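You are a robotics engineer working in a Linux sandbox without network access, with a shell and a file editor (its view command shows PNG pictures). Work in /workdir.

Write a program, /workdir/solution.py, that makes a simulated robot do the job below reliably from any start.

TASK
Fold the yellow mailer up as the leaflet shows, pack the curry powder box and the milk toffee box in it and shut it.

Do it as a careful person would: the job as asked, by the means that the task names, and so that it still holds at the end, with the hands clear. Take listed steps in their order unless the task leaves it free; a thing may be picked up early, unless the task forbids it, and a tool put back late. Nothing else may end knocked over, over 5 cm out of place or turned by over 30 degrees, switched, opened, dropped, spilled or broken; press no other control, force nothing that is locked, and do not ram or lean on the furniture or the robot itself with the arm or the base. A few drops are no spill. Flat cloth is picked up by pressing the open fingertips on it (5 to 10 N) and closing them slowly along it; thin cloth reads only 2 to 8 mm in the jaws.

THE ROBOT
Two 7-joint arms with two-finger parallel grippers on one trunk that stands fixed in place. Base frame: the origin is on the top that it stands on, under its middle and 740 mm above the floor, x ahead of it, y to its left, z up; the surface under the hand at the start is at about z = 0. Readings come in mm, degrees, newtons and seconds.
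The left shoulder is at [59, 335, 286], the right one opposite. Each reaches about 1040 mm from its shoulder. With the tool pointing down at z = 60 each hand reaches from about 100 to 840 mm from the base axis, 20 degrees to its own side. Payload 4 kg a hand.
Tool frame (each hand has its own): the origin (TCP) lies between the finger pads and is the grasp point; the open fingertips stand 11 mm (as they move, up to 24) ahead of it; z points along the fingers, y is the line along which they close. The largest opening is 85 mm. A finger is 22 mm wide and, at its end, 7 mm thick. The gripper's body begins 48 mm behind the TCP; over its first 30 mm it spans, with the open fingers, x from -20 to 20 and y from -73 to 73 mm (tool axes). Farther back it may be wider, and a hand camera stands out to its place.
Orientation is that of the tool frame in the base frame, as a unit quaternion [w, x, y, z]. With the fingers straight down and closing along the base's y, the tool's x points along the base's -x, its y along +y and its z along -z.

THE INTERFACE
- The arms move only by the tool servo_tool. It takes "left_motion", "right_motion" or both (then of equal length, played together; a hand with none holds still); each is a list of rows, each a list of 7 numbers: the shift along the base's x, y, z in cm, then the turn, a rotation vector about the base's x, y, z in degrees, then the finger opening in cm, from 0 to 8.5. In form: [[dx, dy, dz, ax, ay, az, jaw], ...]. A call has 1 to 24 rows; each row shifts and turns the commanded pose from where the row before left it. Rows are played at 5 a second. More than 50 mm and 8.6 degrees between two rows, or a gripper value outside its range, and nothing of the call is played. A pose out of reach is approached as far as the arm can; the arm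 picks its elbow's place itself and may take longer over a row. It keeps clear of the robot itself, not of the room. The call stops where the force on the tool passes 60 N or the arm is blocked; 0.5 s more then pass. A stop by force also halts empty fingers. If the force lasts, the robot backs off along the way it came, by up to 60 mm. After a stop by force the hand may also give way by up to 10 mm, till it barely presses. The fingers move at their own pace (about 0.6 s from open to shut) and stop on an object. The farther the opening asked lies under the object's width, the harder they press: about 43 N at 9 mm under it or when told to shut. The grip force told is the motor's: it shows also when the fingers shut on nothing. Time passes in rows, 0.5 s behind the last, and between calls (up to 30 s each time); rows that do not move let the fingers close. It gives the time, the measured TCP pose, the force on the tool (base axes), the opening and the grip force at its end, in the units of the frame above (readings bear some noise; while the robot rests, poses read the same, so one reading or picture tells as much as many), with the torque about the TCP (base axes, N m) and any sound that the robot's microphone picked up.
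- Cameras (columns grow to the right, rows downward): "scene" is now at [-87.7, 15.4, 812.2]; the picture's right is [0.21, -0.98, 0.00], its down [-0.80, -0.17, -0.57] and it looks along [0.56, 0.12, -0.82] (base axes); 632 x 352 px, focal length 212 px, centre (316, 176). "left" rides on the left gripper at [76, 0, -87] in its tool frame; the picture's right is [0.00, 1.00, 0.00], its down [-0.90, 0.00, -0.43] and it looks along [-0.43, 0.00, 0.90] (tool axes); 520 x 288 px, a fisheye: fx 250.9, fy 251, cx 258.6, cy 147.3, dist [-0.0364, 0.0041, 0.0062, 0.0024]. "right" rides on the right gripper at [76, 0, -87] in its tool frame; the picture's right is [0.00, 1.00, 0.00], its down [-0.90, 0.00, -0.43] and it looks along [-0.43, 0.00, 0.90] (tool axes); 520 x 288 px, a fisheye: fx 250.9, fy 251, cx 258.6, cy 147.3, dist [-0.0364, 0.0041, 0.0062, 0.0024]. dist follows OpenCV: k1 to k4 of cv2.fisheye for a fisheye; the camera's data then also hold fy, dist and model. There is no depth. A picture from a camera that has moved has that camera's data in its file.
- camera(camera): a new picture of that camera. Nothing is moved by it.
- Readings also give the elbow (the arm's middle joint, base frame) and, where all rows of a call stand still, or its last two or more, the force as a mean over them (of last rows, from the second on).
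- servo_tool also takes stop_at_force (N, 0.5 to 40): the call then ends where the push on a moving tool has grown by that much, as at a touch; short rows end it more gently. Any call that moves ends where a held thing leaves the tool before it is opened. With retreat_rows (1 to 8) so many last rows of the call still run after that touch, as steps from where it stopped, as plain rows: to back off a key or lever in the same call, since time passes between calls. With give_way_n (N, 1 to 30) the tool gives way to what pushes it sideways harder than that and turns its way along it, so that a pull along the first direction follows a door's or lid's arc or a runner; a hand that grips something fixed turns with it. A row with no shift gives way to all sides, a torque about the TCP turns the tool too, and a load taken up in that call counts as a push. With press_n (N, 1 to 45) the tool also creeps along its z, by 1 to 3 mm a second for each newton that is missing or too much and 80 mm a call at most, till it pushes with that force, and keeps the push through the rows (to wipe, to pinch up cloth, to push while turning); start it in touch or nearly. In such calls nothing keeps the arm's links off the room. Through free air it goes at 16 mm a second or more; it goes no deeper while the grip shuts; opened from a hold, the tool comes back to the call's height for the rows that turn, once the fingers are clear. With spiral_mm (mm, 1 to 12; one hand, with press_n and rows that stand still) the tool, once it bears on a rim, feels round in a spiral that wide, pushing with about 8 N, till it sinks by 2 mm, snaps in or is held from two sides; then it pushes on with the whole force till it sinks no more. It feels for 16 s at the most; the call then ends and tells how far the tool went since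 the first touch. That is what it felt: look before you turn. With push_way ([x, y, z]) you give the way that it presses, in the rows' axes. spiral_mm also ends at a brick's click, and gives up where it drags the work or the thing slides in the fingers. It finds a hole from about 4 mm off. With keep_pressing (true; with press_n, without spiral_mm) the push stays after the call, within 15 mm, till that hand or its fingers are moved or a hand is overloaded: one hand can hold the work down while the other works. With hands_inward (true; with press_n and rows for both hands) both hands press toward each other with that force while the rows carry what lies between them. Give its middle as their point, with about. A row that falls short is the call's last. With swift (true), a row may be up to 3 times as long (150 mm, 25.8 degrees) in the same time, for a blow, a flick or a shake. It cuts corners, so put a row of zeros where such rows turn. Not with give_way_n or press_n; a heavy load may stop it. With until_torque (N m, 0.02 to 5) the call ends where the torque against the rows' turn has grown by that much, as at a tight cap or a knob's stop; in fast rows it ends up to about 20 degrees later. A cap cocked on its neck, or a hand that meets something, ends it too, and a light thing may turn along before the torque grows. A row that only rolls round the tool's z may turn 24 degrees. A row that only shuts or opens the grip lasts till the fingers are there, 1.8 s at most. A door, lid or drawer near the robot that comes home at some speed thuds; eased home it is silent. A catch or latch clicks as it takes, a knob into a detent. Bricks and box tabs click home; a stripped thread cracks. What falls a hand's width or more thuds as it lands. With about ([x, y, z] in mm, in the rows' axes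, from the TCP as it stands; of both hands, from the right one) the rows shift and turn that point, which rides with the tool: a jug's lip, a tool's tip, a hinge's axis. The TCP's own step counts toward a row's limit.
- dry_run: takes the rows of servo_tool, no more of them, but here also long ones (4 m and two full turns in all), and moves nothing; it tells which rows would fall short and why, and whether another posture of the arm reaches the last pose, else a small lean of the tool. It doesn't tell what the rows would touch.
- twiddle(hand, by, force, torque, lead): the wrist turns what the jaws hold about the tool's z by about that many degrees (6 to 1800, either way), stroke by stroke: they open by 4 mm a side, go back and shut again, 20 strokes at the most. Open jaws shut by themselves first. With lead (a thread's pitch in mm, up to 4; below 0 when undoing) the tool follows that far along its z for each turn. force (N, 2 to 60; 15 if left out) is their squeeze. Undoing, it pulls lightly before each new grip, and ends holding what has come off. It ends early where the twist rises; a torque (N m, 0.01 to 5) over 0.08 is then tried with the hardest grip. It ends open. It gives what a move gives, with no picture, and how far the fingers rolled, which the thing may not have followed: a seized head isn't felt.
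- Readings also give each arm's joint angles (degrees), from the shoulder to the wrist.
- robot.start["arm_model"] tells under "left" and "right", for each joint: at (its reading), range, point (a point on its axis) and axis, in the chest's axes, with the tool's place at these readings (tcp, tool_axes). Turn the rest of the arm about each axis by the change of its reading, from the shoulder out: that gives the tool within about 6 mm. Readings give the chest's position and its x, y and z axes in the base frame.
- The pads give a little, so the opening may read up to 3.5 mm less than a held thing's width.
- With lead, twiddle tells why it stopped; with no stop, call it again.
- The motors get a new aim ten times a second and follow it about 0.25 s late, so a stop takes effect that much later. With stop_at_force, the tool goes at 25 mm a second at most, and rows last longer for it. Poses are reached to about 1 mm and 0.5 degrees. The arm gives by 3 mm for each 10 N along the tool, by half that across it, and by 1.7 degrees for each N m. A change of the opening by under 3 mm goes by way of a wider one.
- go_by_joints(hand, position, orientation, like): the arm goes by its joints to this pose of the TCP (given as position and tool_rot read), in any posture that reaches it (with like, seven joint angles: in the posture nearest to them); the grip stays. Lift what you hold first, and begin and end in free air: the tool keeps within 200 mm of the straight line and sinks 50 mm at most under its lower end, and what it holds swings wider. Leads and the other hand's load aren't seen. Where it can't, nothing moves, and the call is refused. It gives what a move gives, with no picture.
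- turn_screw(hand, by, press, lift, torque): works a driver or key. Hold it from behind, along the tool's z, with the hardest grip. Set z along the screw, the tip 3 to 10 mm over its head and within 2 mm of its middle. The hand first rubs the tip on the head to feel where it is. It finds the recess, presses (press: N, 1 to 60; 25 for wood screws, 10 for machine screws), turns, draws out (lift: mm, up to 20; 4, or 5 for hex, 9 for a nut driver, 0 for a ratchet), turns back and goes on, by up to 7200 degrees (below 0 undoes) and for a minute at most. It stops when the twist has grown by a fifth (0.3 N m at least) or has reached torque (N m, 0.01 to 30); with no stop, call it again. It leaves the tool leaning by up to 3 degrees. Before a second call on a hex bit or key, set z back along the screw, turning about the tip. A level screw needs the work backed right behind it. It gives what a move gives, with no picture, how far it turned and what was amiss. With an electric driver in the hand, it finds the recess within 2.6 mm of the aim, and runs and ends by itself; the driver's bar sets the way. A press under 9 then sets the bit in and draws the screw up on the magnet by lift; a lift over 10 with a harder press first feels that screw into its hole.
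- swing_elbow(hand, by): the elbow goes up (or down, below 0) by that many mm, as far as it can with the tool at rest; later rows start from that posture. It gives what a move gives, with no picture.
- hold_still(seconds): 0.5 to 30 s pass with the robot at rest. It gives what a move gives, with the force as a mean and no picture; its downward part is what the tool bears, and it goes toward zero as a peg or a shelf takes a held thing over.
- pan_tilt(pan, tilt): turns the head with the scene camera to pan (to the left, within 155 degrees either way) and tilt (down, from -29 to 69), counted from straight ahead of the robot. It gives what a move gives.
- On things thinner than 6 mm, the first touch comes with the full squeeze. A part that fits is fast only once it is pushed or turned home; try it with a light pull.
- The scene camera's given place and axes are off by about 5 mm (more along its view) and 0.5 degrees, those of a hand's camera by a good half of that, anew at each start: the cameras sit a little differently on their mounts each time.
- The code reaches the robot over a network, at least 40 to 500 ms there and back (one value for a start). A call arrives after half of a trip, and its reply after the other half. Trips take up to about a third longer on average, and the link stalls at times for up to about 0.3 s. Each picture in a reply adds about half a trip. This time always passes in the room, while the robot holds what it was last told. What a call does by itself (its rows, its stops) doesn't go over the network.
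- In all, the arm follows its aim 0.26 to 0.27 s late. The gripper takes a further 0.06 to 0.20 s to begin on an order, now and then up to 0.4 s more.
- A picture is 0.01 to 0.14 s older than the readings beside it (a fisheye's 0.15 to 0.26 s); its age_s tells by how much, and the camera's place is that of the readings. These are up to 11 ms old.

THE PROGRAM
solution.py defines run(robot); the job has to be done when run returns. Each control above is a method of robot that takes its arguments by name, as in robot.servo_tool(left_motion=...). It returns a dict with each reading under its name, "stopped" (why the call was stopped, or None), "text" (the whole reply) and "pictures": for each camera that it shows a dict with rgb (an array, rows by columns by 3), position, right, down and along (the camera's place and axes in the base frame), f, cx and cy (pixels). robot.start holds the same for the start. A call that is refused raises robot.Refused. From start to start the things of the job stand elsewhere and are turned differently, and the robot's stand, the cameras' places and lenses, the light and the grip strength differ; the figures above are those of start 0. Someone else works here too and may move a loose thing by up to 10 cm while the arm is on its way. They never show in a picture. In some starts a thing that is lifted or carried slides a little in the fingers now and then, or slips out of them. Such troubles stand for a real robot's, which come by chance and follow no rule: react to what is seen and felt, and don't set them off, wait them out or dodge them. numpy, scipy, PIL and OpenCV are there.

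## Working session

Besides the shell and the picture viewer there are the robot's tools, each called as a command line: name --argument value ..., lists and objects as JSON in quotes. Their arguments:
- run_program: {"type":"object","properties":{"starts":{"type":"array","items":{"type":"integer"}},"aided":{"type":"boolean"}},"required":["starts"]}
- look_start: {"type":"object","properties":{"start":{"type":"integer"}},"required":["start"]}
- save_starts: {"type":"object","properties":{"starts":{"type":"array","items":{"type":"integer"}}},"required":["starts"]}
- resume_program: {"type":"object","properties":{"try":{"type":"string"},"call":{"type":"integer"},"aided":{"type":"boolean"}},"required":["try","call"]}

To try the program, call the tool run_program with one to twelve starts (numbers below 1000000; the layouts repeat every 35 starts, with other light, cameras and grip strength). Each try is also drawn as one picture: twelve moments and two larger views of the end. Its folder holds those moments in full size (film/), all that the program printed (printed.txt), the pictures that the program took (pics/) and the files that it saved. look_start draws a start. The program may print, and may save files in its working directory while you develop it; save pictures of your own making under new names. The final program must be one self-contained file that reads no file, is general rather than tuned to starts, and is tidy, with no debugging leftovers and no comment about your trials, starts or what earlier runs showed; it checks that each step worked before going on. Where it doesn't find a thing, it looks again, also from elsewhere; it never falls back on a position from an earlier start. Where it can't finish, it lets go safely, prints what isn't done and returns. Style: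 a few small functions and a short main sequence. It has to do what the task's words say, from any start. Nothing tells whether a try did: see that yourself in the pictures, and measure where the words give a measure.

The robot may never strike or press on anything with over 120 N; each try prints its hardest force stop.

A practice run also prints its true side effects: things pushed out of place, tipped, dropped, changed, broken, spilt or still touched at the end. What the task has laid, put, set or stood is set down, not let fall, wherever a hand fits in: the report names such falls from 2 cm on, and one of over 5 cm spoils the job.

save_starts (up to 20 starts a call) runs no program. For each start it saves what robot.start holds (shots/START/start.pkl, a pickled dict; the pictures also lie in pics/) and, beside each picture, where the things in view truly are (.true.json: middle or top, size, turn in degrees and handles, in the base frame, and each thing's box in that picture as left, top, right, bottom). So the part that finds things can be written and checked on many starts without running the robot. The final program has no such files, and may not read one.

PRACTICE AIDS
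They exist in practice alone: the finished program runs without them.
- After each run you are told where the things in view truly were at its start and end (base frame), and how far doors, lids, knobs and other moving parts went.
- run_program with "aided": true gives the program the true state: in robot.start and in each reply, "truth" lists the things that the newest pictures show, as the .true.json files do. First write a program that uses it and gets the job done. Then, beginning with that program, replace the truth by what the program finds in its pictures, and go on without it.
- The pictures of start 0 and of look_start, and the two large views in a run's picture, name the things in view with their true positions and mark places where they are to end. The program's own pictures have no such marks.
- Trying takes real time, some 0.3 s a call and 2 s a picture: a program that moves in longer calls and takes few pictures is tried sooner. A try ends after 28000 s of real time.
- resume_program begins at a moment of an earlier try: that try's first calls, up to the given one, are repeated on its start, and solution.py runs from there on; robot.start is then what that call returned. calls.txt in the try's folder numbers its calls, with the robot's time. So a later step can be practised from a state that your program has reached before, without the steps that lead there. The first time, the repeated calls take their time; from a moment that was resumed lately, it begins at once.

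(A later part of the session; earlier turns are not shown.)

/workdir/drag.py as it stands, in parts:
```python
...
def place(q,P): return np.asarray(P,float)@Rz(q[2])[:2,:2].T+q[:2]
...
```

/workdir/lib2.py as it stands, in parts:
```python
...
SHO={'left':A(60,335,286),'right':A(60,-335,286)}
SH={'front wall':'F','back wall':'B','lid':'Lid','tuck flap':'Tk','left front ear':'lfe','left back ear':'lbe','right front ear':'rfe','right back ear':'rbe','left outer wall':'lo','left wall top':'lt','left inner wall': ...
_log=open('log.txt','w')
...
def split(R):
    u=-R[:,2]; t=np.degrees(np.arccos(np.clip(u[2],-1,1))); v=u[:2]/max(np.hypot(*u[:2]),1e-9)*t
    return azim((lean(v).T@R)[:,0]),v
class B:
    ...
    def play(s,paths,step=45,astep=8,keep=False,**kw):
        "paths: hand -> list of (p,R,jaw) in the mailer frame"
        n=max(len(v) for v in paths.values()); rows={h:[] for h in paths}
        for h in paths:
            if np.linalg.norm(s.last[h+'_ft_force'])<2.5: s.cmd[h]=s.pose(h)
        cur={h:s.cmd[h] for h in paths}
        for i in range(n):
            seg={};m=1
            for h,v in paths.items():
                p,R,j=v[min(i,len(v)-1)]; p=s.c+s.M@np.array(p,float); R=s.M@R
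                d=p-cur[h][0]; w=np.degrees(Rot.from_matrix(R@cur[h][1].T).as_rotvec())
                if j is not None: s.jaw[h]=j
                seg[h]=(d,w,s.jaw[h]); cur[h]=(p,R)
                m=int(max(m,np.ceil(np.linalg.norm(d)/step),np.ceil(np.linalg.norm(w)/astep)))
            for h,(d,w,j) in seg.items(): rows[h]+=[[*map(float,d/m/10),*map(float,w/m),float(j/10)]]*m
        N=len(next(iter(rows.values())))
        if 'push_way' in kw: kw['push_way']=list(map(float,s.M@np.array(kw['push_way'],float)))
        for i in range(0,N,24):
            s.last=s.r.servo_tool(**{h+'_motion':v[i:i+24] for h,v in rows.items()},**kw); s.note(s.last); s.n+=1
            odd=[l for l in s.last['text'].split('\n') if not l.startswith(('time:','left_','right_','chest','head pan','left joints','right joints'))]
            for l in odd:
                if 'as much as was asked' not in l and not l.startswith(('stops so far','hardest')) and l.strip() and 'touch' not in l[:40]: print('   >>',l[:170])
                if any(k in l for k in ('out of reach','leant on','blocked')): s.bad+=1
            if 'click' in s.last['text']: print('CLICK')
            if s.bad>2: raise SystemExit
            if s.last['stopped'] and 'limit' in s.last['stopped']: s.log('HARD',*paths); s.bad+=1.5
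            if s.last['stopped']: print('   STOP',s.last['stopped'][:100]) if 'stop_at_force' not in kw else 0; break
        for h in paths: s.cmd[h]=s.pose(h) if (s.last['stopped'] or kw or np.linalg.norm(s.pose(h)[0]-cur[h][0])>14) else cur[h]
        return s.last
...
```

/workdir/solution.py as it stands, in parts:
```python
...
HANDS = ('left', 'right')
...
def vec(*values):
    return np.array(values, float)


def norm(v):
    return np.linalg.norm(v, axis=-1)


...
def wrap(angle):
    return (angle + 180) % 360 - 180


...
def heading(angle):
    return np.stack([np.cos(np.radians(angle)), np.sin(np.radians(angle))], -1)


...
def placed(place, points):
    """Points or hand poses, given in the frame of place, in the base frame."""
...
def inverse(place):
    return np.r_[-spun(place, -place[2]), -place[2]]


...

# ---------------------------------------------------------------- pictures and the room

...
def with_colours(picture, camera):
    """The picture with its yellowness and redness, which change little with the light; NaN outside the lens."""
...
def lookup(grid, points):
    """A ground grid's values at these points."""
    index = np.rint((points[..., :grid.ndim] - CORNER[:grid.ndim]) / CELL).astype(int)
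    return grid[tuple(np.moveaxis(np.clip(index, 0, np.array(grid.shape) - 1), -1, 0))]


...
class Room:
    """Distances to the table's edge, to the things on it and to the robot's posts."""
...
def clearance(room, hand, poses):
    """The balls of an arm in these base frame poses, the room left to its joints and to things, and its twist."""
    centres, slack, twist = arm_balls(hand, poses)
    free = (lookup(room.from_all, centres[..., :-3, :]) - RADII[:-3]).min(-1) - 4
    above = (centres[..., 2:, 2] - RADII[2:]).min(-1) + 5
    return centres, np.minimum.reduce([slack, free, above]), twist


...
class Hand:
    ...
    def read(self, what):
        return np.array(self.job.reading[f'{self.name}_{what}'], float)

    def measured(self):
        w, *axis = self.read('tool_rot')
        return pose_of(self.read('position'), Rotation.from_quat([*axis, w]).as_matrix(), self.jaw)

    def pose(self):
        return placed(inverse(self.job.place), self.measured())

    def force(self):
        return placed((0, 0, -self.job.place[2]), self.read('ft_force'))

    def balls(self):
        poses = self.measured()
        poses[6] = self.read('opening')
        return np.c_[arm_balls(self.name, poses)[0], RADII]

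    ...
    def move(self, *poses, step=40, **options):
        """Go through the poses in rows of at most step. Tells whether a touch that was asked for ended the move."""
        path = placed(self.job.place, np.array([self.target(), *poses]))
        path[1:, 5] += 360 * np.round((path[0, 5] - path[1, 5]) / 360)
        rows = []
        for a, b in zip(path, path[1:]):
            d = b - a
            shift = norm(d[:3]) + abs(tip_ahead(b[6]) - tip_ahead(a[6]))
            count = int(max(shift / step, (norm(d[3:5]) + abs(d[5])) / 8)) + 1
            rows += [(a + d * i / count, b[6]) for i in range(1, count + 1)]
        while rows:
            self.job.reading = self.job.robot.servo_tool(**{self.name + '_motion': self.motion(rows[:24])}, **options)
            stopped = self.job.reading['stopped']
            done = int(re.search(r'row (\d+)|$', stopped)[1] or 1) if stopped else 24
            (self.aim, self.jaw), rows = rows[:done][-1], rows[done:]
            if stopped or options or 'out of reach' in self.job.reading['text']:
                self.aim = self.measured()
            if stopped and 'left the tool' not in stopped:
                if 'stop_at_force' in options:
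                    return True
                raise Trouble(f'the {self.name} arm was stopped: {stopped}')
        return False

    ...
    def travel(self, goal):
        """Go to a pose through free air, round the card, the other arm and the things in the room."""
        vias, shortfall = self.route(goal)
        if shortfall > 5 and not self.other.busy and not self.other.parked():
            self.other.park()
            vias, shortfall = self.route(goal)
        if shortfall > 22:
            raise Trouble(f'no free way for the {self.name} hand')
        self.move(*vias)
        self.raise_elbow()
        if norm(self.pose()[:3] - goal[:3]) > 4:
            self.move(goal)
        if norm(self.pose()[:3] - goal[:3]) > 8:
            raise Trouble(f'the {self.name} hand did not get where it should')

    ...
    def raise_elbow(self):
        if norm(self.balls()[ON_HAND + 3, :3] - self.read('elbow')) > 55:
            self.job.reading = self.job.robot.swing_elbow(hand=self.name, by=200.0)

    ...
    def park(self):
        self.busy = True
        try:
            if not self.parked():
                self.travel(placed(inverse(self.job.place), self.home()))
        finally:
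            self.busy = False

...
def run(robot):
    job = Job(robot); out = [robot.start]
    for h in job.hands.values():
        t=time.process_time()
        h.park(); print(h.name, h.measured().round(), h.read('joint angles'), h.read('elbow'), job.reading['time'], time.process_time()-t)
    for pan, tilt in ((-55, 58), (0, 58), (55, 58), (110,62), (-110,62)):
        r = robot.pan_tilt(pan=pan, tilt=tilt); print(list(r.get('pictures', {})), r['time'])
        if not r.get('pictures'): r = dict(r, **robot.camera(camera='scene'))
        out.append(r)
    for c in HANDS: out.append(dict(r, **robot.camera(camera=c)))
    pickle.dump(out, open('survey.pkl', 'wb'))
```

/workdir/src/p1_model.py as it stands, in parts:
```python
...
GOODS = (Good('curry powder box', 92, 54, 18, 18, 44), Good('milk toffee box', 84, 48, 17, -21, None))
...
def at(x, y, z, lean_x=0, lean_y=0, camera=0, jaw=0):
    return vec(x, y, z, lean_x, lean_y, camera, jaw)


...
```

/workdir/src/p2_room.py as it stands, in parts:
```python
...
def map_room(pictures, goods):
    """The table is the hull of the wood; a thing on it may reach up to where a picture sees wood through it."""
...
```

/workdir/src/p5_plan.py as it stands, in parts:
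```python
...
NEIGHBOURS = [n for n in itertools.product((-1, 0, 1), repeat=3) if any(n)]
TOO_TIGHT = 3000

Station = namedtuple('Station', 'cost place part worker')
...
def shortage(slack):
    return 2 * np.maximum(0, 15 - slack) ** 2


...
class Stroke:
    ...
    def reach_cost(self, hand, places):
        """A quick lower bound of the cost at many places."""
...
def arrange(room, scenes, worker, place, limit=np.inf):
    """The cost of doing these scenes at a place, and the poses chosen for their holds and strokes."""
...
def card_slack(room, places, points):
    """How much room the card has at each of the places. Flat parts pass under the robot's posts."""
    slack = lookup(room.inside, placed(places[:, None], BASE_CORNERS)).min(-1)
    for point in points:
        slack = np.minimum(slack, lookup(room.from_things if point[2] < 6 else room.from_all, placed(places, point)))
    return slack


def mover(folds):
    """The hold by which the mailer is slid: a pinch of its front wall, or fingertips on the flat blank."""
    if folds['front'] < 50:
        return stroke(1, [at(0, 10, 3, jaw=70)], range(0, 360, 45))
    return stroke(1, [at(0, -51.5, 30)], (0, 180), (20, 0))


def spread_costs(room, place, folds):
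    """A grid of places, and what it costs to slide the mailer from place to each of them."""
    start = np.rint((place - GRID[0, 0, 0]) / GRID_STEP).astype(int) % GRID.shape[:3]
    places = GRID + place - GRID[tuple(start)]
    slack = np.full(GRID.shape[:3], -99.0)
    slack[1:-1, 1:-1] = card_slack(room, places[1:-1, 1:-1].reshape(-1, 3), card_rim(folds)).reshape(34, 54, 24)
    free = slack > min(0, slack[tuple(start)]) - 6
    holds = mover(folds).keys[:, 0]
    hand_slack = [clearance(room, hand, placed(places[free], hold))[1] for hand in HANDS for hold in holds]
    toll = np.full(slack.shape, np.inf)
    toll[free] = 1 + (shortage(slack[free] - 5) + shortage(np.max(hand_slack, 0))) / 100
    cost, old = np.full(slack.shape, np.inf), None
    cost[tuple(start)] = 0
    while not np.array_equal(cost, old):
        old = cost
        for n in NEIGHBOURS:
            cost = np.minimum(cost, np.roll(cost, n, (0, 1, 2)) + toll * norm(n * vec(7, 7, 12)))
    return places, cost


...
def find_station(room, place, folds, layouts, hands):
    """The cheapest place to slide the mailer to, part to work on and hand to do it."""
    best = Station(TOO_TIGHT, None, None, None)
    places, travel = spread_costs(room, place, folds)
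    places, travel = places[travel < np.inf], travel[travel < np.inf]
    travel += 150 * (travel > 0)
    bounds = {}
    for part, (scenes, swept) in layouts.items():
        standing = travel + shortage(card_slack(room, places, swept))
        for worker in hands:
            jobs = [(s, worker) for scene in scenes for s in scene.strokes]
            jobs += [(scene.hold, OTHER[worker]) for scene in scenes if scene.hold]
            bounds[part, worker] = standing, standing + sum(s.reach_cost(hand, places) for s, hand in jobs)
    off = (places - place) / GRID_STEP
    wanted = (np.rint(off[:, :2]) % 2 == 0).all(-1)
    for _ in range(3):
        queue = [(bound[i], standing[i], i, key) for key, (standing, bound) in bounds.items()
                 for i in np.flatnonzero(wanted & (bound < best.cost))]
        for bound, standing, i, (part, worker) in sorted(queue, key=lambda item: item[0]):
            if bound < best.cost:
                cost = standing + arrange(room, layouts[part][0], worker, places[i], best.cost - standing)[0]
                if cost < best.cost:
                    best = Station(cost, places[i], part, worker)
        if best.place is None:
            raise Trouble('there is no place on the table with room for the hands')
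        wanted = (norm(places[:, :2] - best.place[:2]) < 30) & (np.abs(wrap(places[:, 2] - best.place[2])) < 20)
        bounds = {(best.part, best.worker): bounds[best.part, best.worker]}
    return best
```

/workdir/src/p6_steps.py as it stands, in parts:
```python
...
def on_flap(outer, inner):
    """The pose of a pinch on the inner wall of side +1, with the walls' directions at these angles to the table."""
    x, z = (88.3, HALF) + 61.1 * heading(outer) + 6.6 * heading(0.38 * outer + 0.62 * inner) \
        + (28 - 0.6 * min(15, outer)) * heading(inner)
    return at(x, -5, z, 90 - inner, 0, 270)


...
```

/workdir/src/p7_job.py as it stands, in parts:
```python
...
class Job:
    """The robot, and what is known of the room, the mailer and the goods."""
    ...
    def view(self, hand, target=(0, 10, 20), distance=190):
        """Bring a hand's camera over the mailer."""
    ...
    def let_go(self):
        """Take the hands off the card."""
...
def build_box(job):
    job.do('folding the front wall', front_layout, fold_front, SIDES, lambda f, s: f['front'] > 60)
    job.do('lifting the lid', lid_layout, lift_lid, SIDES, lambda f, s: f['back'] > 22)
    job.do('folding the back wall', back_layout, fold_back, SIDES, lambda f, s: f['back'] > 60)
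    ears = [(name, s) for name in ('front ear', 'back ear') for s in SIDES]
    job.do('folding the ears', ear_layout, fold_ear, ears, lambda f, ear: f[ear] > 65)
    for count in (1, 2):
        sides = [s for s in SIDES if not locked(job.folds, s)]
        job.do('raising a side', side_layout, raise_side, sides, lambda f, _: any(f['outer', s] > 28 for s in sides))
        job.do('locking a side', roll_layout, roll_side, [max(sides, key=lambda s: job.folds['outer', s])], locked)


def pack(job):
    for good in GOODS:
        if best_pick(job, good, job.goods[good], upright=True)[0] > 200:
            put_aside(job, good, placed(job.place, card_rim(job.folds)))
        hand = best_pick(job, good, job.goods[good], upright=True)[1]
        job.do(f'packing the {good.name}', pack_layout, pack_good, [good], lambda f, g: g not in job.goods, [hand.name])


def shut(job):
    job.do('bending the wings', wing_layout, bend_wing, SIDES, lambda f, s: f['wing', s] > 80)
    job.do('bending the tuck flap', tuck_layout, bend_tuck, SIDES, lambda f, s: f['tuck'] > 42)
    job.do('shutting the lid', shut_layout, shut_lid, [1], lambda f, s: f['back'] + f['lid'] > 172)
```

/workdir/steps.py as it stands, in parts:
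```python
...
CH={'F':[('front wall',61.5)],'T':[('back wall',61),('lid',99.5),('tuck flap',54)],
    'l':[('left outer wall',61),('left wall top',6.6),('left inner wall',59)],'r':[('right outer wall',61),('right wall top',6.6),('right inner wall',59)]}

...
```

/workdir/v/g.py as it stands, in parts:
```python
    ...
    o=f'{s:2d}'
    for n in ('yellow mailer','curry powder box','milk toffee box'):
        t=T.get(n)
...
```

```bash
cd /workdir; df -h . | tail -1; python - <<'EOF'
s=open('src/p5_plan.py').read()
s=s.replace('''    for point in points:
        slack = np.minimum(slack, lookup(room.from_things if point[2] < 6 else room.from_all, placed(places, point)))
''','''    middle, (c, s) = places * (1, 1, 0), heading(places[:, 2]).T
    axes = np.array([np.c_[c, s, 0 * c], np.c_[-s, c, 0 * c], Z + 0 * middle])
    for point in points:
        field = room.from_things if point[2] < 6 else room.from_all
        slack = np.minimum(slack, lookup(field, middle + np.tensordot(point, axes, 1)))
''')
s=s.replace('''    holds = mover(folds).keys[:, 0]
    hand_slack = [clearance(room, hand, placed(places[free], hold))[1] for hand in HANDS for hold in holds]
''','''    holds = [mover(folds).ways[:, 0].mean(0) * (1, 1, 1, 0, 0, 0, 1) + at(0, 0, 0, camera=turned) for turned in (0, 180)]
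    hand_slack = [clearance(room, hand, placed(places[free], hold))[1] for hand in HANDS for hold in holds]
''')
s=s.replace('''    best = Station(TOO_TIGHT, None, None, None)
    places, travel = spread_costs(room, place, folds)
''','''    best = Station(TOO_TIGHT, None, None, None)
    for (part, (scenes, swept)), worker in itertools.product(layouts.items(), hands):
        cost = shortage(card_slack(room, place[None], swept)[0]) + arrange(room, scenes, worker, place, best.cost)[0]
        if cost < best.cost:
            best = Station(cost, place, part, worker)
    if best.cost < MOVE_COST + 50:
        return best
    places, travel = spread_costs(room, place, folds)
''').replace("travel += 150 * (travel > 0)","travel += MOVE_COST").replace("TOO_TIGHT = 3000\n","TOO_TIGHT, MOVE_COST = 3000, 120\n")
s=s.replace("bounds[part, worker] = standing, standing + sum(s.reach_cost(hand, places) for s, hand in jobs)","bounds[part, worker] = standing, standing + sum(s.reach_cost(hand, places) for s, hand in jobs)")
open('src/p5_plan.py','w').write(s)
EOF
cat > src/p8_main.py <<'EOF'


def run(robot):
    job = Job(robot)
    try:
        job.survey()
        build_box(job)
        pack(job)
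        shut(job)
    except Trouble as trouble:
        print('Not finished:', trouble)
    job.let_go()
    for hand in job.hands.values():
        hand.park()
EOF
cat > src/dev.py <<'EOF'


# ================================================================ DEV ONLY
import pickle, sys, time, traceback, builtins
np.set_printoptions(precision=0, suppress=True, linewidth=200)
_log = open('log.txt', 'w')
def print(*a): _log.write(' '.join(' '.join(map(str, a)).split()).replace('[ ', '[').replace('. ', ' ').replace('.]', ']') + '\n'); _log.flush()
TN = {'front wall': 'front', 'back wall': 'back', 'lid': 'lid', 'tuck flap': 'tuck'}
for _s, _w in ((1, 'right'), (-1, 'left')):
    TN.update({f'{_w} {a}': (b, _s) for a, b in (('front ear', 'front ear'), ('back ear', 'back ear'), ('outer wall', 'outer'), ('wall top', 'top'), ('inner wall', 'inner'), ('lid wing', 'wing'))})
def short(k): return {'front': 'F', 'back': 'B', 'lid': 'L', 'tuck': 'T'}[k] if isinstance(k, str) else ''.join(w[0] for w in k[0].split()) + '+-'[k[1] < 0]
class Spy:
    def __init__(s, r):
        s.r = r; s.start = r.start; s.n = 0; s.T = {}; s.shown = {}; s.job = None; s.seen = {}; s.note(r.start); s.lastm = None
    def note(s, r):
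        s.seen = {t['name']: t for t in r.get('truth', [])}; s.T.update(s.seen)
    def tfolds(s, seen=None):
        return {TN[n[14:]]: t['now'] for n, t in (s.seen if seen is None else seen).items() if n[14:] in TN and n.startswith('yellow') and 'now' in t}
    def tplace(s, n='yellow mailer'):
        m = s.T[n]; return vec(*m['centre'][:2], m['yaw'])
    def __getattr__(s, name):
        f = getattr(s.r, name)
        if not callable(f) or name == 'Refused': return f
        def call(**kw):
            r = f(**kw); s.n += 1; s.note(r)
            if name == 'camera': return r
            fr = sys._getframe(1); names = []
            while fr and len(names) < 6: names.append(fr.f_code.co_name); fr = fr.f_back
            names = [n for n in names if n not in ('move', 'shift', '<lambda>', 'call')]
            j = s.job; old = j.reading; j.reading = r
            o = f"{s.n} {names[0]}"
            for h in HANDS:
                if h + '_motion' in kw or kw.get('hand') == h:
                    H = j.hands[h]; jw = H.jaw; H.jaw = min(85, float(H.read('opening'))); p = H.pose(); H.jaw = jw
                    o += f" {h[0].upper()}{p[:3]}" + (f"{np.r_[p[3:5], wrap(p[5])]}" if names[0] == 'travel' else f" f{H.force()}") + (f" j{p[6]:.1f}" if .5 < p[6] < 84 else '')
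            j.reading = old; ch = ''
            for k, v in s.tfolds().items():
                if abs(v - s.shown.get(k, 0)) > 2: s.shown[k] = v; ch += f' {short(k)}={v:.0f}'
            m = s.seen.get('yellow mailer')
            if m:
                e = placed(inverse(j.place), vec(*m['centre'])); e = np.r_[e[:2], wrap(m['yaw'] - j.place[2]), m['tilt']]
                if s.lastm is None or np.abs(e - s.lastm).max() > 1.6: ch += f' m{e}'; s.lastm = e
            if ch or names[0] not in ('travel', 'pry', 'lift_lid', 'press', 'raise_elbow') or VERBOSE or 'stopped in' in r['text'] and 'limit' in r['text']: print(o, '|' + ch)
            for l in r['text'].split('\n'):
                if l.strip() and not l.startswith(('time:', 'left_', 'right_', 'chest', 'head pan', 'left joints', 'right joints', 'stops so far', 'hardest')) and 'as much as was asked' not in l and 'touch' not in l[:40] and 'left the tool' not in l and name != 'swing_elbow': print('   >>', l[:150])
            return r
        return call
VERBOSE = False
def pack_pic(p): return dict(p, rgb=cv2.imencode('.png', p['rgb'])[1])
def true_look(job, hand, **kw):
    job.view(hand, **kw); spy = job.robot; pics = {}; seen = {}
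    for c in ('scene', hand.name):
        pics[c] = pack_pic(spy.camera(camera=c)['pictures'][c]); seen.update(spy.seen)
    pickle.dump(dict(pics=pics, place=job.place, folds=dict(job.folds), tplace=spy.tplace(), tfolds=spy.tfolds(seen), tilt=spy.T['yellow mailer']['tilt'], balls={h: H.balls() for h, H in job.hands.items()}, poses={h: H.measured() for h, H in job.hands.items()}, goods={g.name: spy.tplace(g.name) for g in GOODS if g.name in spy.T}), open(f'look{spy.n:03d}.pkl', 'wb'))
    if 'yellow mailer' in seen: job.place = spy.tplace()
    job.folds.update(spy.tfolds(seen)); spy.lastm = np.zeros(4)
    print(spy.n, 'LOOK', job.place, ' '.join(f'{short(k)}={v:.0f}' for k, v in job.folds.items() if abs(v) > 3))
def true_good(job, good, hand):
    spy = job.robot; p = spy.camera(camera=hand.name)['pictures'][hand.name]; new = spy.tplace(good.name); d = norm(new[:2] - job.goods[good][:2])
    pickle.dump(dict(pics={hand.name: pack_pic(p)}, good=good.name, tplace=new), open(f'good{spy.n:03d}.pkl', 'wb')); job.goods[good] = new; return d
def true_survey(job):
    spy = job.robot
    for h in job.hands.values(): h.park()
    pics = [with_colours(spy.start['pictures']['scene'], 'scene')]
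    for pan in (-55, 55, 0):
        spy.pan_tilt(pan=pan, tilt=58); pics.append(with_colours(spy.camera(camera='scene')['pictures']['scene'], 'scene'))
    for c in HANDS: pics.append(with_colours(spy.camera(camera=c)['pictures'][c], c))
    job.place = spy.tplace(); job.goods = {g: spy.tplace(g.name) for g in GOODS}
    pickle.dump(dict(pics=[{k: v for k, v in pack_pic(p).items() if k not in ('red', 'yellow', 'bright')} for p in pics], tplace=job.place, goods={g.name: p for g, p in job.goods.items()}), open('survey.pkl', 'wb'))
    job.room = map_room(pics, job.goods.values())
if TRUTH: Job.look, Job.find_good, Job.survey = true_look, true_good, true_survey
_do, _settle = Job.do, Job.settle
def do(job, name, *a, **k):
    job.stage += 1
    if job.stage < job.skip_to: return
    print(f'=== {job.stage} {name}'); _do(job, name, *a, **k)
def settle(job, layout, parts, hands):
    save(job); t = time.process_time(); out = _settle(job, layout, parts, hands); save(job)
    print(f'{job.robot.n} AT', job.place, out[0] if not isinstance(out[0], Good) else '', out[1].name, *[w[0][3:6] for w in out[2]], f't={job.reading["time"]:.0f} cpu={time.process_time()-t:.0f}'); return out
def save(job):
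    pickle.dump(dict(n=job.robot.n, stage=job.stage, place=job.place, folds=job.folds, goods={g.name: p for g, p in job.goods.items()}, room=(job.room.table, job.room.heights), jaws={h: H.jaw for h, H in job.hands.items()}, T=job.robot.T, mounts=getattr(job, 'mounts', None)), open(f'state{job.robot.n:03d}.pkl', 'wb'))
Job.do, Job.settle = do, settle
_init, _run = Job.__init__, run
def init(job, robot):
    _init(job, robot); robot.job = job; job.stage = job.skip_to = 0
    if RESUME:
        S = pickle.load(open(RESUME, 'rb')); robot.n = S['n']; robot.T = {**S['T'], **robot.T}; job.skip_to = S['stage']
        job.place, job.folds, job.room = S['place'], S['folds'], Room(*S['room']); job.goods = {g: S['goods'][g.name] for g in GOODS if g.name in S['goods']}; robot.shown = dict(job.folds)
        if S['mounts'] is not None: job.mounts = S['mounts']
        for h, H in job.hands.items(): H.jaw = S['jaws'][h]
        job.survey = lambda: None
Job.__init__ = init
def run(robot):
    try: _run(Spy(robot))
    except Exception: _log.write(traceback.format_exc()); _log.flush()
    print('END cpu', round(time.process_time()))
EOF
cat > b.sh <<'EOF'
# usage: b.sh TRUTH [resume state file]
cd /workdir; R=None; [ -n "$2" ] && R="'/workdir/$2'"
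cat src/p[0-9]*.py > solution.py; echo "TRUTH, RESUME = $1, $R" >> solution.py; cat src/dev.py >> solution.py; [ -f src/extra.py ] && cat src/extra.py >> solution.py
python -m pyflakes solution.py 2>/dev/null | head; (cd v; python -c "import sys; sys.path.insert(0,'..'); import solution")
EOF
sed -i "s/    for good in GOODS:\n        if best_pick/XX/" src/p7_job.py; python - <<'EOF'
s=open('/workdir/src/p7_job.py').read()
s=s.replace("    for good in GOODS:\n        if best_pick","    for good in list(job.goods):\n        if best_pick")
open('/workdir/src/p7_job.py','w').write(s)
EOF
chmod +x b.sh; ./b.sh True; export OMP_NUM_THREADS=1; (timeout 550 python v/pl.py 25 > v/pl0.txt 2>&1 &  timeout 550 python v/pl.py 19 > v/pl24.txt 2>&1; wait); cut -c1-100 v/pl0.txt v/pl24.txt
```

```text
/dev/vda        252G  1.9G   80G   3% /
start 25
front  -1                 left  [536. 473. 155.] cost 231 own 231 steps 2 t 0.0 10.2 2.2 hold [ 0. 4
lid    -1                 left  [476. 373.  50.] cost 250 own 31 steps 8 t 0.1 5.5 1.7 hold [-10. -1
back   -1                 left  [476. 373.  50.] cost 146 own 146 steps 2 t 0.2 0.2 1.1 hold [-30.  
ear    ('front ear', 1)   left  [476. 373.  50.] cost 98 own 98 steps 2 t 0.2 0.2 1.1 hold [-20. -10
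ear    ('back ear', 1)    left  [476. 373.  50.] cost 180 own 180 steps 2 t 0.1 3.2 1.0 hold [-20. -
ear    ('front ear', -1)  right [316. 413.  65.] cost 239 own 52 steps 9 t 0.1 4.1 1.0 hold [10.  0.
ear    ('back ear', -1)   right [256. 393.  95.] cost 281 own 125 steps 4 t 0.0 4.1 0.9 hold [ 10. -
side   1                  left  [276. 393.  95.] cost 143 own 16 steps 2 t 0.1 2.5 1.4 hold [-10.   
roll   1                  left  [276. 393.  95.] cost 20 own 20 steps 2 t 0.0 0.1 1.0 hold [  0.  -2
side   -1                 left  [336. 273. 200.] cost 394 own 173 steps 8 t 0.0 6.4 1.4 hold [ 10.  
roll   -1                 left  [336. 273. 200.] cost 356 own 356 steps 2 t 0.0 7.0 1.3 hold [10.  0
pack   Good(name='curry p left  [336. 273. 200.] cost 12 own 12 steps 2 t 0.0 0.0 1.1 hold [  0.   0
pack   Good(name='milk to right [336. 273. 200.] cost 0 own 0 steps 2 t 0.0 0.0 1.1 hold [  0.   0. 
wing   1                  left  [336. 273.   5.] cost 284 own 32 steps 12 t 0.0 8.2 1.2 hold [-15.  
wing   -1                 left  [416. 353. 305.] cost 426 own 244 steps 5 t 0.0 6.2 1.3 hold [5. 0. 
tuck   -1                 left  [336. 273. 200.] cost 368 own 150 steps 8 t 0.3 13.2 1.0 hold [5. 0.
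shut   1                  left  [336. 273. 200.] cost 0 own 0 steps 2 t 0.0 0.0 1.0 hold [  0.  29. 
start 19
front  -1                 right [  83.  163. -213.] cost 387 own 114 steps 10 t 0.0 13.2 1.8 hold [2
lid    -1                 left  [ 263.  443. -303.] cost 349 own 31 steps 19 t 0.1 3.8 1.8 hold [-10
back   -1                 left  [ 263.  443. -303.] cost 209 own 209 steps 2 t 0.2 2.7 1.4 hold [-30
ear    ('back ear', 1)    left  [ 263.  443. -303.] cost 180 own 180 steps 2 t 0.2 3.5 1.2 hold [-20
ear    ('front ear', 1)   left  [ 263.  403. -273.] cost 226 own 78 steps 3 t 0.1 2.9 1.3 hold [-20.
ear    ('front ear', -1)  right [ 223.  -37. -288.] cost 350 own 63 steps 23 t 0.1 3.3 1.2 hold [20.
ear    ('back ear', -1)   right [ 283. -237. -258.] cost 319 own 109 steps 11 t 0.0 3.4 1.3 hold [ 1
side   1                  left  [ 283. -237. -258.] cost 83 own 83 steps 2 t 0.0 0.1 1.3 hold [-10. 
roll   1                  left  [ 283. -297. -243.] cost 150 own 3 steps 4 t 0.0 2.1 1.5 hold [  0. 
side   -1                 right [ 283. -257. -228.] cost 338 own 197 steps 3 t 0.0 7.1 1.5 hold [  1
roll   -1                 right [ 283. -277. -198.] cost 346 own 200 steps 3 t 0.0 6.9 1.4 hold [ 10
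pack   Good(name='curry p left  [ 283. -277. -228.] cost 144 own 0 steps 3 t 0.0 1.6 1.3 hold [  0. 
pack   Good(name='milk to right [ 303. -257. -228.] cost 130 own 0 steps 2 t 0.0 1.5 1.2 hold [  0. 
wing   -1                 right [ 263. -257. -198.] cost 183 own 35 steps 3 t 0.0 3.5 1.1 hold [15. 
wing   1                  left  [ 343. -317. -288.] cost 385 own 181 steps 7 t 0.0 8.8 1.6 hold [ -5
tuck   1                  right [ 263. -197.  -18.] cost 339 own 129 steps 7 t 0.3 17.5 1.4 hold [ -
shut   1                  left  [ 263. -197.  -18.] cost 33 own 33 steps 2 t 0.0 0.0 1.6 hold [ 5. 2
```

run_program --starts '[12,25,24,19]' --aided true

```text
start 12: the program ran to its end; ended at 305 s after 137 calls; force stops 0; side effects: none; picture: runs/065_start12/film.png
truly, at the start (base frame, mm): yellow mailer middle [466.0, 427.0, 2.0], turned -174.0 degrees; curry powder box middle [843.0, 416.0, 9.0], turned 21.0 degrees; yellow mailer inside top [466.0, 423.0, 3.0], turned -174.0 degrees; milk toffee box middle [213.0, 219.0, 9.0], turned -95.0 degrees; leaflet middle [530.0, 46.0, 133.0], turned 180.0 degrees; yellow mailer front wall middle [457.0, 509.0, 2.0], turned to 0.0 degrees (shut 90.0, open 0.0); yellow mailer right front ear middle [350.0, 496.0, 2.0], turned to -0.0 degrees (shut 90.0, open 0.0); yellow mailer right outer wall middle [348.0, 414.0, 2.0], turned to -0.0 degrees (shut 90.0, open 0.0); yellow mailer right wall top middle [314.0, 411.0, 2.0], turned to -0.0 degrees (shut 90.0, open 0.0); yellow mailer back wall middle [475.0, 346.0, 2.0], turned to -0.0 degrees (shut 90.0, open 0.0); yellow mailer right back ear middle [368.0, 336.0, 2.0], turned to 0.0 degrees (shut 90.0, open 0.0); yellow mailer right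 inner wall middle [281.0, 407.0, 2.0], turned to -0.0 degrees (shut 90.0, open 0.0); yellow mailer left front ear middle [564.0, 519.0, 2.0], turned to -0.0 degrees (shut 90.0, open 0.0); yellow mailer left outer wall middle [584.0, 440.0, 2.0], turned to -0.0 degrees (shut 90.0, open 0.0); yellow mailer left back ear middle [581.0, 359.0, 2.0], turned to 0.0 degrees (shut 90.0, open 0.0); yellow mailer left wall top middle [618.0, 444.0, 2.0], turned to -0.0 degrees (shut 90.0, open 0.0)
truly, at the end (base frame, mm): yellow mailer middle [346.0, 429.0, 2.0], turned -69.0 degrees; curry powder box middle [843.0, 416.0, 9.0], turned 21.0 degrees; yellow mailer inside top [349.0, 430.0, 3.0], turned -69.0 degrees; milk toffee box middle [109.0, 120.0, 9.0], turned -95.0 degrees; yellow mailer left front ear middle [250.0, 507.0, 29.0], turned to 0.0 degrees (shut 90.0, open 0.0); yellow mailer left inner wall middle [279.0, 602.0, 2.0], turned to 0.0 degrees (shut 90.0, open 0.0); wide pierced sleeve middle [195.0, -455.0, 38.0], turned 0.0 degrees; yellow mailer left wall top middle [291.0, 571.0, 2.0], turned to 0.0 degrees (shut 90.0, open 0.0); yellow mailer left outer wall middle [303.0, 540.0, 2.0], turned to 0.1 degrees (shut 90.0, open 0.0); yellow mailer left back ear middle [382.0, 558.0, 2.0], turned to 0.1 degrees (shut 90.0, open 0.0); yellow mailer front wall middle [288.0, 406.0, 30.0], turned to 70.9 degrees (shut 90.0, open 0.0)
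truly, parts that move: yellow mailer front wall turns from 90 (shut) to 0 (open) degrees: 0 at the start, 0 to 141.2 on the way, 70.9 at the end; yellow mailer right front ear turns from 90 (shut) to 0 (open) degrees: -0 at the start, -11.8 to 0.1 on the way, 0 at the end; yellow mailer right outer wall turns from 90 (shut) to 0 (open) degrees: -0 at the start, -0 to 0.2 on the way, 0.1 at the end; yellow mailer right wall top turns from 90 (shut) to 0 (open) degrees: -0 at the start, -0 to -0 on the way, 0 at the end; yellow mailer back wall turns from 90 (shut) to 0 (open) degrees: -0 at the start, -0 to 0.1 on the way, 0 at the end; yellow mailer right back ear turns from 90 (shut) to 0 (open) degrees: 0 at the start, 0 to 0.1 on the way, 0.1 at the end; yellow mailer right inner wall turns from 90 (shut) to 0 (open) degrees: -0 at the start, -0 to -0 on the way, 0 at the end; yellow mailer left front ear turns from 90 (shut) to 0 (open) degrees: -0 at the start, -11.8 to 0.1 on the way, 0 at the end

start 25: the program ran to its end; ended at 56 s after 21 calls; force stops 0; side effects: parcel curry is still touched; picture: runs/065_start25/film.png
truly, at the start (base frame, mm): yellow mailer middle [536.0, 473.0, 2.0], turned 155.0 degrees; curry powder box middle [804.0, 441.0, 9.0], turned -89.0 degrees; yellow mailer inside top [535.0, 470.0, 3.0], turned 155.0 degrees; milk toffee box middle [228.0, 382.0, 9.0], turned 88.0 degrees; leaflet middle [530.0, 51.0, 133.0], turned 180.0 degrees; yellow mailer right back ear middle [405.0, 445.0, 2.0], turned to 0.0 degrees (shut 90.0, open 0.0); leaflet middle [530.0, -162.0, 133.0], turned 0.0 degrees; yellow mailer right lid wing middle [378.0, 368.0, 2.0], turned to 0.0 degrees (shut 90.0, open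 0.0); yellow mailer right outer wall middle [428.0, 523.0, 2.0], turned to -0.0 degrees (shut 90.0, open 0.0); yellow mailer back wall middle [502.0, 399.0, 2.0], turned to -0.0 degrees (shut 90.0, open 0.0); yellow mailer right wall top middle [398.0, 538.0, 2.0], turned to -0.0 degrees (shut 90.0, open 0.0); yellow mailer lid middle [468.0, 326.0, 2.0], turned to -0.0 degrees (shut 90.0, open 0.0); yellow mailer right inner wall middle [368.0, 551.0, 2.0], turned to -0.0 degrees (shut 90.0, open 0.0); yellow mailer right front ear middle [473.0, 592.0, 2.0], turned to -0.0 degrees (shut 90.0, open 0.0); yellow mailer tuck flap middle [436.0, 256.0, 2.0], turned to -0.0 degrees (shut 90.0, open 0.0); yellow mailer front wall middle [571.0, 547.0, 2.0], turned to 0.0 degrees (shut 90.0, open 0.0)
truly, at the end (base frame, mm): yellow mailer middle [536.0, 473.0, 2.0], turned 155.0 degrees; curry powder box middle [-76.0, 474.0, 407.0], turned 25.0 degrees; yellow mailer inside top [535.0, 470.0, 3.0], turned 155.0 degrees; milk toffee box middle [228.0, 382.0, 9.0], turned 88.0 degrees; wide pierced sleeve middle [195.0, -455.0, 38.0], turned 0.0 degrees; steel barrel middle [-50.0, 360.0, 35.0], turned 180.0 degrees; ring cradle middle [-110.0, 480.0, 7.0], turned -176.0 degrees; brass die middle [-160.0, 360.0, 11.0], turned 180.0 degrees
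truly, parts that move: yellow mailer right back ear turns from 90 (shut) to 0 (open) degrees: 0 at the start, 0 to 0 on the way, 0 at the end; yellow mailer right lid wing turns from 90 (shut) to 0 (open) degrees: 0 at the start, 0 to 0 on the way, 0 at the end; yellow mailer right outer wall turns from 90 (shut) to 0 (open) degrees: -0 at the start, -0 to -0 on the way, -0 at the end; yellow mailer back wall turns from 90 (shut) to 0 (open) degrees: -0 at the start, -0 to -0 on the way, -0 at the end; yellow mailer right wall top turns from 90 (shut) to 0 (open) degrees: -0 at the start, -0 to -0 on the way, -0 at the end; yellow mailer lid turns from 90 (shut) to 0 (open) degrees: -0 at the start, -0 to -0 on the way, -0 at the end; yellow mailer right inner wall turns from 90 (shut) to 0 (open) degrees: -0 at the start, -0 to -0 on the way, -0 at the end; yellow mailer right front ear turns from 90 (shut) to 0 (open) degrees: -0 at the start, -0 to -0 on the way, -0 at the end

start 24: the program ran to its end; ended at 235 s after 99 calls; force stops 0; side effects: parcel is still touched; picture: runs/065_start24/film.png
truly, at the start (base frame, mm): yellow mailer middle [183.0, 21.0, 2.0], turned 95.0 degrees; curry powder box middle [-1.0, -167.0, 9.0], turned 172.0 degrees; yellow mailer inside top [179.0, 20.0, 3.0], turned 95.0 degrees; milk toffee box middle [161.0, 282.0, 9.0], turned -178.0 degrees; yellow mailer left front ear middle [274.0, -79.0, 2.0], turned to -0.0 degrees (shut 90.0, open 0.0); yellow mailer front wall middle [265.0, 28.0, 2.0], turned to 0.0 degrees (shut 90.0, open 0.0); yellow mailer left outer wall middle [194.0, -98.0, 2.0], turned to -0.0 degrees (shut 90.0, open 0.0); yellow mailer left wall top middle [198.0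, -132.0, 2.0], turned to -0.0 degrees (shut 90.0, open 0.0); yellow mailer right front ear middle [253.0, 135.0, 2.0], turned to -0.0 degrees (shut 90.0, open 0.0); yellow mailer left inner wall middle [201.0, -164.0, 2.0], turned to -0.0 degrees (shut 90.0, open 0.0); yellow mailer right outer wall middle [172.0, 139.0, 2.0], turned to -0.0 degrees (shut 90.0, open 0.0); yellow mailer left back ear middle [113.0, -94.0, 2.0], turned to 0.0 degrees (shut 90.0, open 0.0); yellow mailer right inner wall middle [166.0, 206.0, 2.0], turned to -0.0 degrees (shut 90.0, open 0.0); yellow mailer back wall middle [101.0, 13.0, 2.0], turned to -0.0 degrees (shut 90.0, open 0.0); yellow mailer right wall top middle [169.0, 173.0, 2.0], turned to -0.0 degrees (shut 90.0, open 0.0)
truly, at the end (base frame, mm): yellow mailer middle [204.0, 61.0, 2.0], turned -161.0 degrees; curry powder box middle [201.0, -299.0, 9.0], turned 172.0 degrees; yellow mailer inside top [205.0, 57.0, 3.0], turned -161.0 degrees; milk toffee box middle [230.0, 331.0, 9.0], turned -178.0 degrees; yellow mailer left outer wall middle [316.0, 99.0, 2.0], turned to 0.1 degrees (shut 90.0, open 0.0); yellow mailer left front ear middle [286.0, 153.0, 29.0], turned to -0.2 degrees (shut 90.0, open 0.0); yellow mailer front wall middle [184.0, 119.0, 30.0], turned to 71.6 degrees (shut 90.0, open 0.0); yellow mailer left back ear middle [331.0, 20.0, 2.0], turned to 0.1 degrees (shut 90.0, open 0.0); yellow mailer left wall top middle [348.0, 110.0, 2.0], turned to 0.0 degrees (shut 90.0, open 0.0); yellow mailer back wall middle [230.0, -17.0, 2.0], turned to 0.0 degrees (shut 90.0, open 0.0); yellow mailer left inner wall middle [379.0, 121.0, 2.0], turned to 0.0 degrees (shut 90.0, open 0.0); yellow mailer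 left lid wing middle [350.0, -61.0, 2.0], turned to 0.0 degrees (shut 90.0, open 0.0); yellow mailer lid middle [256.0, -93.0, 2.0], turned to -0.0 degrees (shut 90.0, open 0.0); yellow mailer right front ear middle [82.0, 83.0, 29.0], turned to -0.2 degrees (shut 90.0, open 0.0); yellow mailer right outer wall middle [91.0, 22.0, 2.0], turned to 0.1 degrees (shut 90.0, open 0.0); yellow mailer right back ear middle [128.0, -50.0, 2.0], turned to 0.1 degrees (shut 90.0, open 0.0)
truly, parts that move: yellow mailer left front ear turns from 90 (shut) to 0 (open) degrees: -0 at the start, -11.3 to -0 on the way, -0.2 at the end; yellow mailer front wall turns from 90 (shut) to 0 (open) degrees: 0 at the start, 0 to 140.8 on the way, 71.6 at the end; yellow mailer left outer wall turns from 90 (shut) to 0 (open) degrees: -0 at the start, -0 to 0.1 on the way, 0.1 at the end; yellow mailer left wall top turns from 90 (shut) to 0 (open) degrees: -0 at the start, -0 to -0 on the way, 0 at the end; yellow mailer right front ear turns from 90 (shut) to 0 (open) degrees: -0 at the start, -11.3 to -0 on the way, -0.2 at the end; yellow mailer left inner wall turns from 90 (shut) to 0 (open) degrees: -0 at the start, -0 to -0 on the way, 0 at the end; yellow mailer right outer wall turns from 90 (shut) to 0 (open) degrees: -0 at the start, -0 to 0.1 on the way, 0.1 at the end; yellow mailer left back ear turns from 90 (shut) to 0 (open) degrees: 0 at the start, 0 to 0.1 on the way, 0.1 at the end

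start 19: the program ran to its end; ended at 70 s after 25 calls; force stops 0; side effects: none; picture: runs/065_start19/film.png
truly, at the start (base frame, mm): yellow mailer middle [83.0, 163.0, 2.0], turned -78.0 degrees; curry powder box middle [285.0, 420.0, 9.0], turned -114.0 degrees; yellow mailer inside top [87.0, 163.0, 3.0], turned -78.0 degrees; milk toffee box middle [49.0, -218.0, 9.0], turned 113.0 degrees; leaflet middle [454.0, 130.0, 133.0], turned -90.0 degrees; yellow mailer right lid wing middle [263.0, 98.0, 2.0], turned to 0.0 degrees (shut 90.0, open 0.0); yellow mailer tuck flap middle [318.0, 211.0, 2.0], turned to -0.0 degrees (shut 90.0, open 0.0); yellow mailer right back ear middle [184.0, 74.0, 2.0], turned to 0.0 degrees (shut 90.0, open 0.0); yellow mailer lid middle [242.0, 195.0, 2.0], turned to -0.0 degrees (shut 90.0, open 0.0); leaflet middle [661.0, 130.0, 133.0], turned 90.0 degrees; yellow mailer left lid wing middle [222.0, 293.0, 2.0], turned to 0.0 degrees (shut 90.0, open 0.0); yellow mailer back wall middle [164.0, 179.0, 2.0], turned to -0.0 degrees (shut 90.0, open 0.0); yellow mailer right inner wall middle [121.0, -19.0, 2.0], turned to -0.0 degrees (shut 90.0, open 0.0); yellow mailer right wall top middle [114.0, 13.0, 2.0], turned to -0.0 degrees (shut 90.0, open 0.0); yellow mailer right outer wall middle [107.0, 46.0, 2.0], turned to -0.0 degrees (shut 90.0, open 0.0); yellow mailer left back ear middle [141.0, 284.0, 2.0], turned to 0.0 degrees (shut 90.0, open 0.0)
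truly, at the end (base frame, mm): yellow mailer middle [87.0, 163.0, 2.0], turned -80.0 degrees; curry powder box middle [285.0, 420.0, 9.0], turned -114.0 degrees; yellow mailer inside top [91.0, 163.0, 3.0], turned -80.0 degrees; milk toffee box middle [49.0, -218.0, 9.0], turned 113.0 degrees; press stand middle [180.0, -750.0, 103.0], turned -90.0 degrees; dough roll middle [255.0, -550.0, 32.0], turned -90.0 degrees; brass die middle [140.0, -560.0, 11.0], turned -90.0 degrees; dough saucer middle [255.0, -550.0, 3.0], turned -90.0 degrees; leaflet middle [429.0, -750.0, 133.0], turned -90.0 degrees; steel barrel middle [140.0, -450.0, 35.0], turned -90.0 degrees; ring cradle middle [20.0, -510.0, 7.0], turned -86.0 degrees
truly, parts that move: yellow mailer right lid wing turns from 90 (shut) to 0 (open) degrees: 0 at the start, 0 to 0 on the way, 0 at the end; yellow mailer tuck flap turns from 90 (shut) to 0 (open) degrees: -0 at the start, -0 to -0 on the way, -0 at the end; yellow mailer right back ear turns from 90 (shut) to 0 (open) degrees: 0 at the start, 0 to 0 on the way, 0 at the end; yellow mailer lid turns from 90 (shut) to 0 (open) degrees: -0 at the start, -0 to -0 on the way, -0 at the end; yellow mailer left lid wing turns from 90 (shut) to 0 (open) degrees: 0 at the start, 0 to 0 on the way, 0 at the end; yellow mailer back wall turns from 90 (shut) to 0 (open) degrees: -0 at the start, -0 to -0 on the way, 0 at the end; yellow mailer right inner wall turns from 90 (shut) to 0 (open) degrees: -0 at the start, -0 to -0 on the way, -0 at the end; yellow mailer right wall top turns from 90 (shut) to 0 (open) degrees: -0 at the start, -0 to -0 on the way, -0 at the end
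```

```bash
cd /workdir; for d in runs/065*; do echo "#### $d $(wc -l < $d/log.txt)"; grep -v '^[0-9]* \(move\|travel\|pry\|press\|grip\|touch\|slide\|hold_down\|pinch_front\)' $d/log.txt | cut -c1-130 | tail -25; done
```

```text
#### runs/065_start12 80
98 AT [346 429 -69] 1 left [10 -10 225] [0 0 90] [0 25 0] t=218 cpu=0
>> right hand out of reach, approached as far as the arm can: row 11 (row 11: the arm would meet the other arm; short by 19.0 mm a
>> right hand out of reach, approached as far as the arm can: row 1 (row 1: the arm would meet the other arm; short by 20.0 mm and
lifting the lid: the right hand did not get where it should
103 let_go R[70 4 30] f[5 4 -4] |
104 let_go R[70 4 30] f[5 4 -2] |
>> right hand out of reach, approached as far as the arm can: row 1 (row 1: the arm would meet the other arm; short by 27.0 mm and
110 LOOK [346 429 -69] F=71
110 AT [346 429 -69] 1 left [10 -10 225] [0 0 90] [0 25 0] t=244 cpu=0
>> right hand out of reach, approached as far as the arm can: row 11 (row 11: the arm would meet the other arm; short by 15.0 mm a
>> right hand out of reach, approached as far as the arm can: row 1 (row 1: the arm would meet the other arm; short by 17.0 mm and
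lifting the lid: the right hand did not get where it should
115 let_go R[71 4 28] f[4 4 -2] |
116 let_go R[71 4 28] f[4 4 -3] |
>> right hand out of reach, approached as far as the arm can: row 1 (row 1: the arm would meet the other arm; short by 28.0 mm and
123 LOOK [346 429 -69] F=71
123 AT [346 429 -69] 1 left [10 -10 225] [0 0 90] [0 25 0] t=274 cpu=0
>> right hand out of reach, approached as far as the arm can: row 11 (row 11: the arm would meet the other arm; short by 39.0 mm a
>> right hand out of reach, approached as far as the arm can: row 1 (row 1: the arm would meet the other arm; short by 38.0 mm and
lifting the lid: the right hand did not get where it should
129 let_go R[79 -7 48] f[2 1 -0] |
130 let_go R[83 -8 71] f[1 2 -11] |
135 LOOK [346 429 -69] F=71
Not finished: lifting the lid did not work
END cpu 16
#### runs/065_start19 16
5 true_survey |
7 true_survey |
9 true_survey |
=== 1 folding the front wall
>> stopped in row 11 (right hand): the arm was blocked (arm near the robot's body); the commanded pose is now the measured one
Not finished: the right arm was stopped: stopped in row 11 (right hand): the arm was blocked (arm near the robot's body); the comm
21 let_go R[5 18 13] f[-1 0 -0] |
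22 let_go R[5 18 85] f[0 1 -0] |
END cpu 20
#### runs/065_start24 86
                                      ~~~^^^^^^^^^^^^^^^^^^^^
  File "solution.py", line 1219, in do
    act(self, part, hand, *ways)
    ~~~^^^^^^^^^^^^^^^^^^^^^^^^^
  File "solution.py", line 796, in lift_lid
    pry(hand, edge[0], Y, 12, 140, 85)
    ~~~^^^^^^^^^^^^^^^^^^^^^^^^^^^^^^^
  File "solution.py", line 740, in pry
    hand.travel(start + 7 * UP)
    ~~~~~~~~~~~^^^^^^^^^^^^^^^^
  File "solution.py", line 485, in travel
    self.move(*vias)
    ~~~~~~~~~^^^^^^^
  File "solution.py", line 442, in move
    self.job.reading = self.job.robot.servo_tool(**{self.name + '_motion': self.motion(rows[:24])}, **options)
                       ~~~~~~~~~~~~~~~~~~~~~~~~~^^^^^^^^^^^^^^^^^^^^^^^^^^^^^^^^^^^^^^^^^^^^^^^^^^^^^^^^^^^^^^
  File "solution.py", line 1291, in call
    r = f(**kw); s.n += 1; s.note(r)
    return self._answer()
           ~~~~~~~~~~~~^^
Refused: row 1 steps farther than a row can; nothing moved
END cpu 12
#### runs/065_start25 56
    ~~~~~~~~~~~~~~~~^^^^^^^^
  File "solution.py", line 1183, in clear_goods
    put_aside(self, good, zone)
    ~~~~~~~~~^^^^^^^^^^^^^^^^^^
  File "solution.py", line 1113, in put_aside
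    set_down(hand, good, placed(inverse(job.place), there[cost.argmin()]), 25)
    ~~~~~~~~^^^^^^^^^^^^^^^^^^^^^^^^^^^^^^^^^^^^^^^^^^^^^^^^^^^^^^^^^^^^^^^^^^
  File "solution.py", line 1088, in set_down
    hand.travel(np.r_[pose[:6], hand.jaw] + depth * UP)
    ~~~~~~~~~~~^^^^^^^^^^^^^^^^^^^^^^^^^^^^^^^^^^^^^^^^
  File "solution.py", line 485, in travel
    self.move(*vias)
    ~~~~~~~~~^^^^^^^
  File "solution.py", line 442, in move
    self.job.reading = self.job.robot.servo_tool(**{self.name + '_motion': self.motion(rows[:24])}, **options)
                       ~~~~~~~~~~~~~~~~~~~~~~~~~^^^^^^^^^^^^^^^^^^^^^^^^^^^^^^^^^^^^^^^^^^^^^^^^^^^^^^^^^^^^^^
  File "solution.py", line 1291, in call
    r = f(**kw); s.n += 1; s.note(r)
    return self._answer()
           ~~~~~~~~~~~~^^
Refused: row 1 steps farther than a row can; nothing moved
END cpu 14
```

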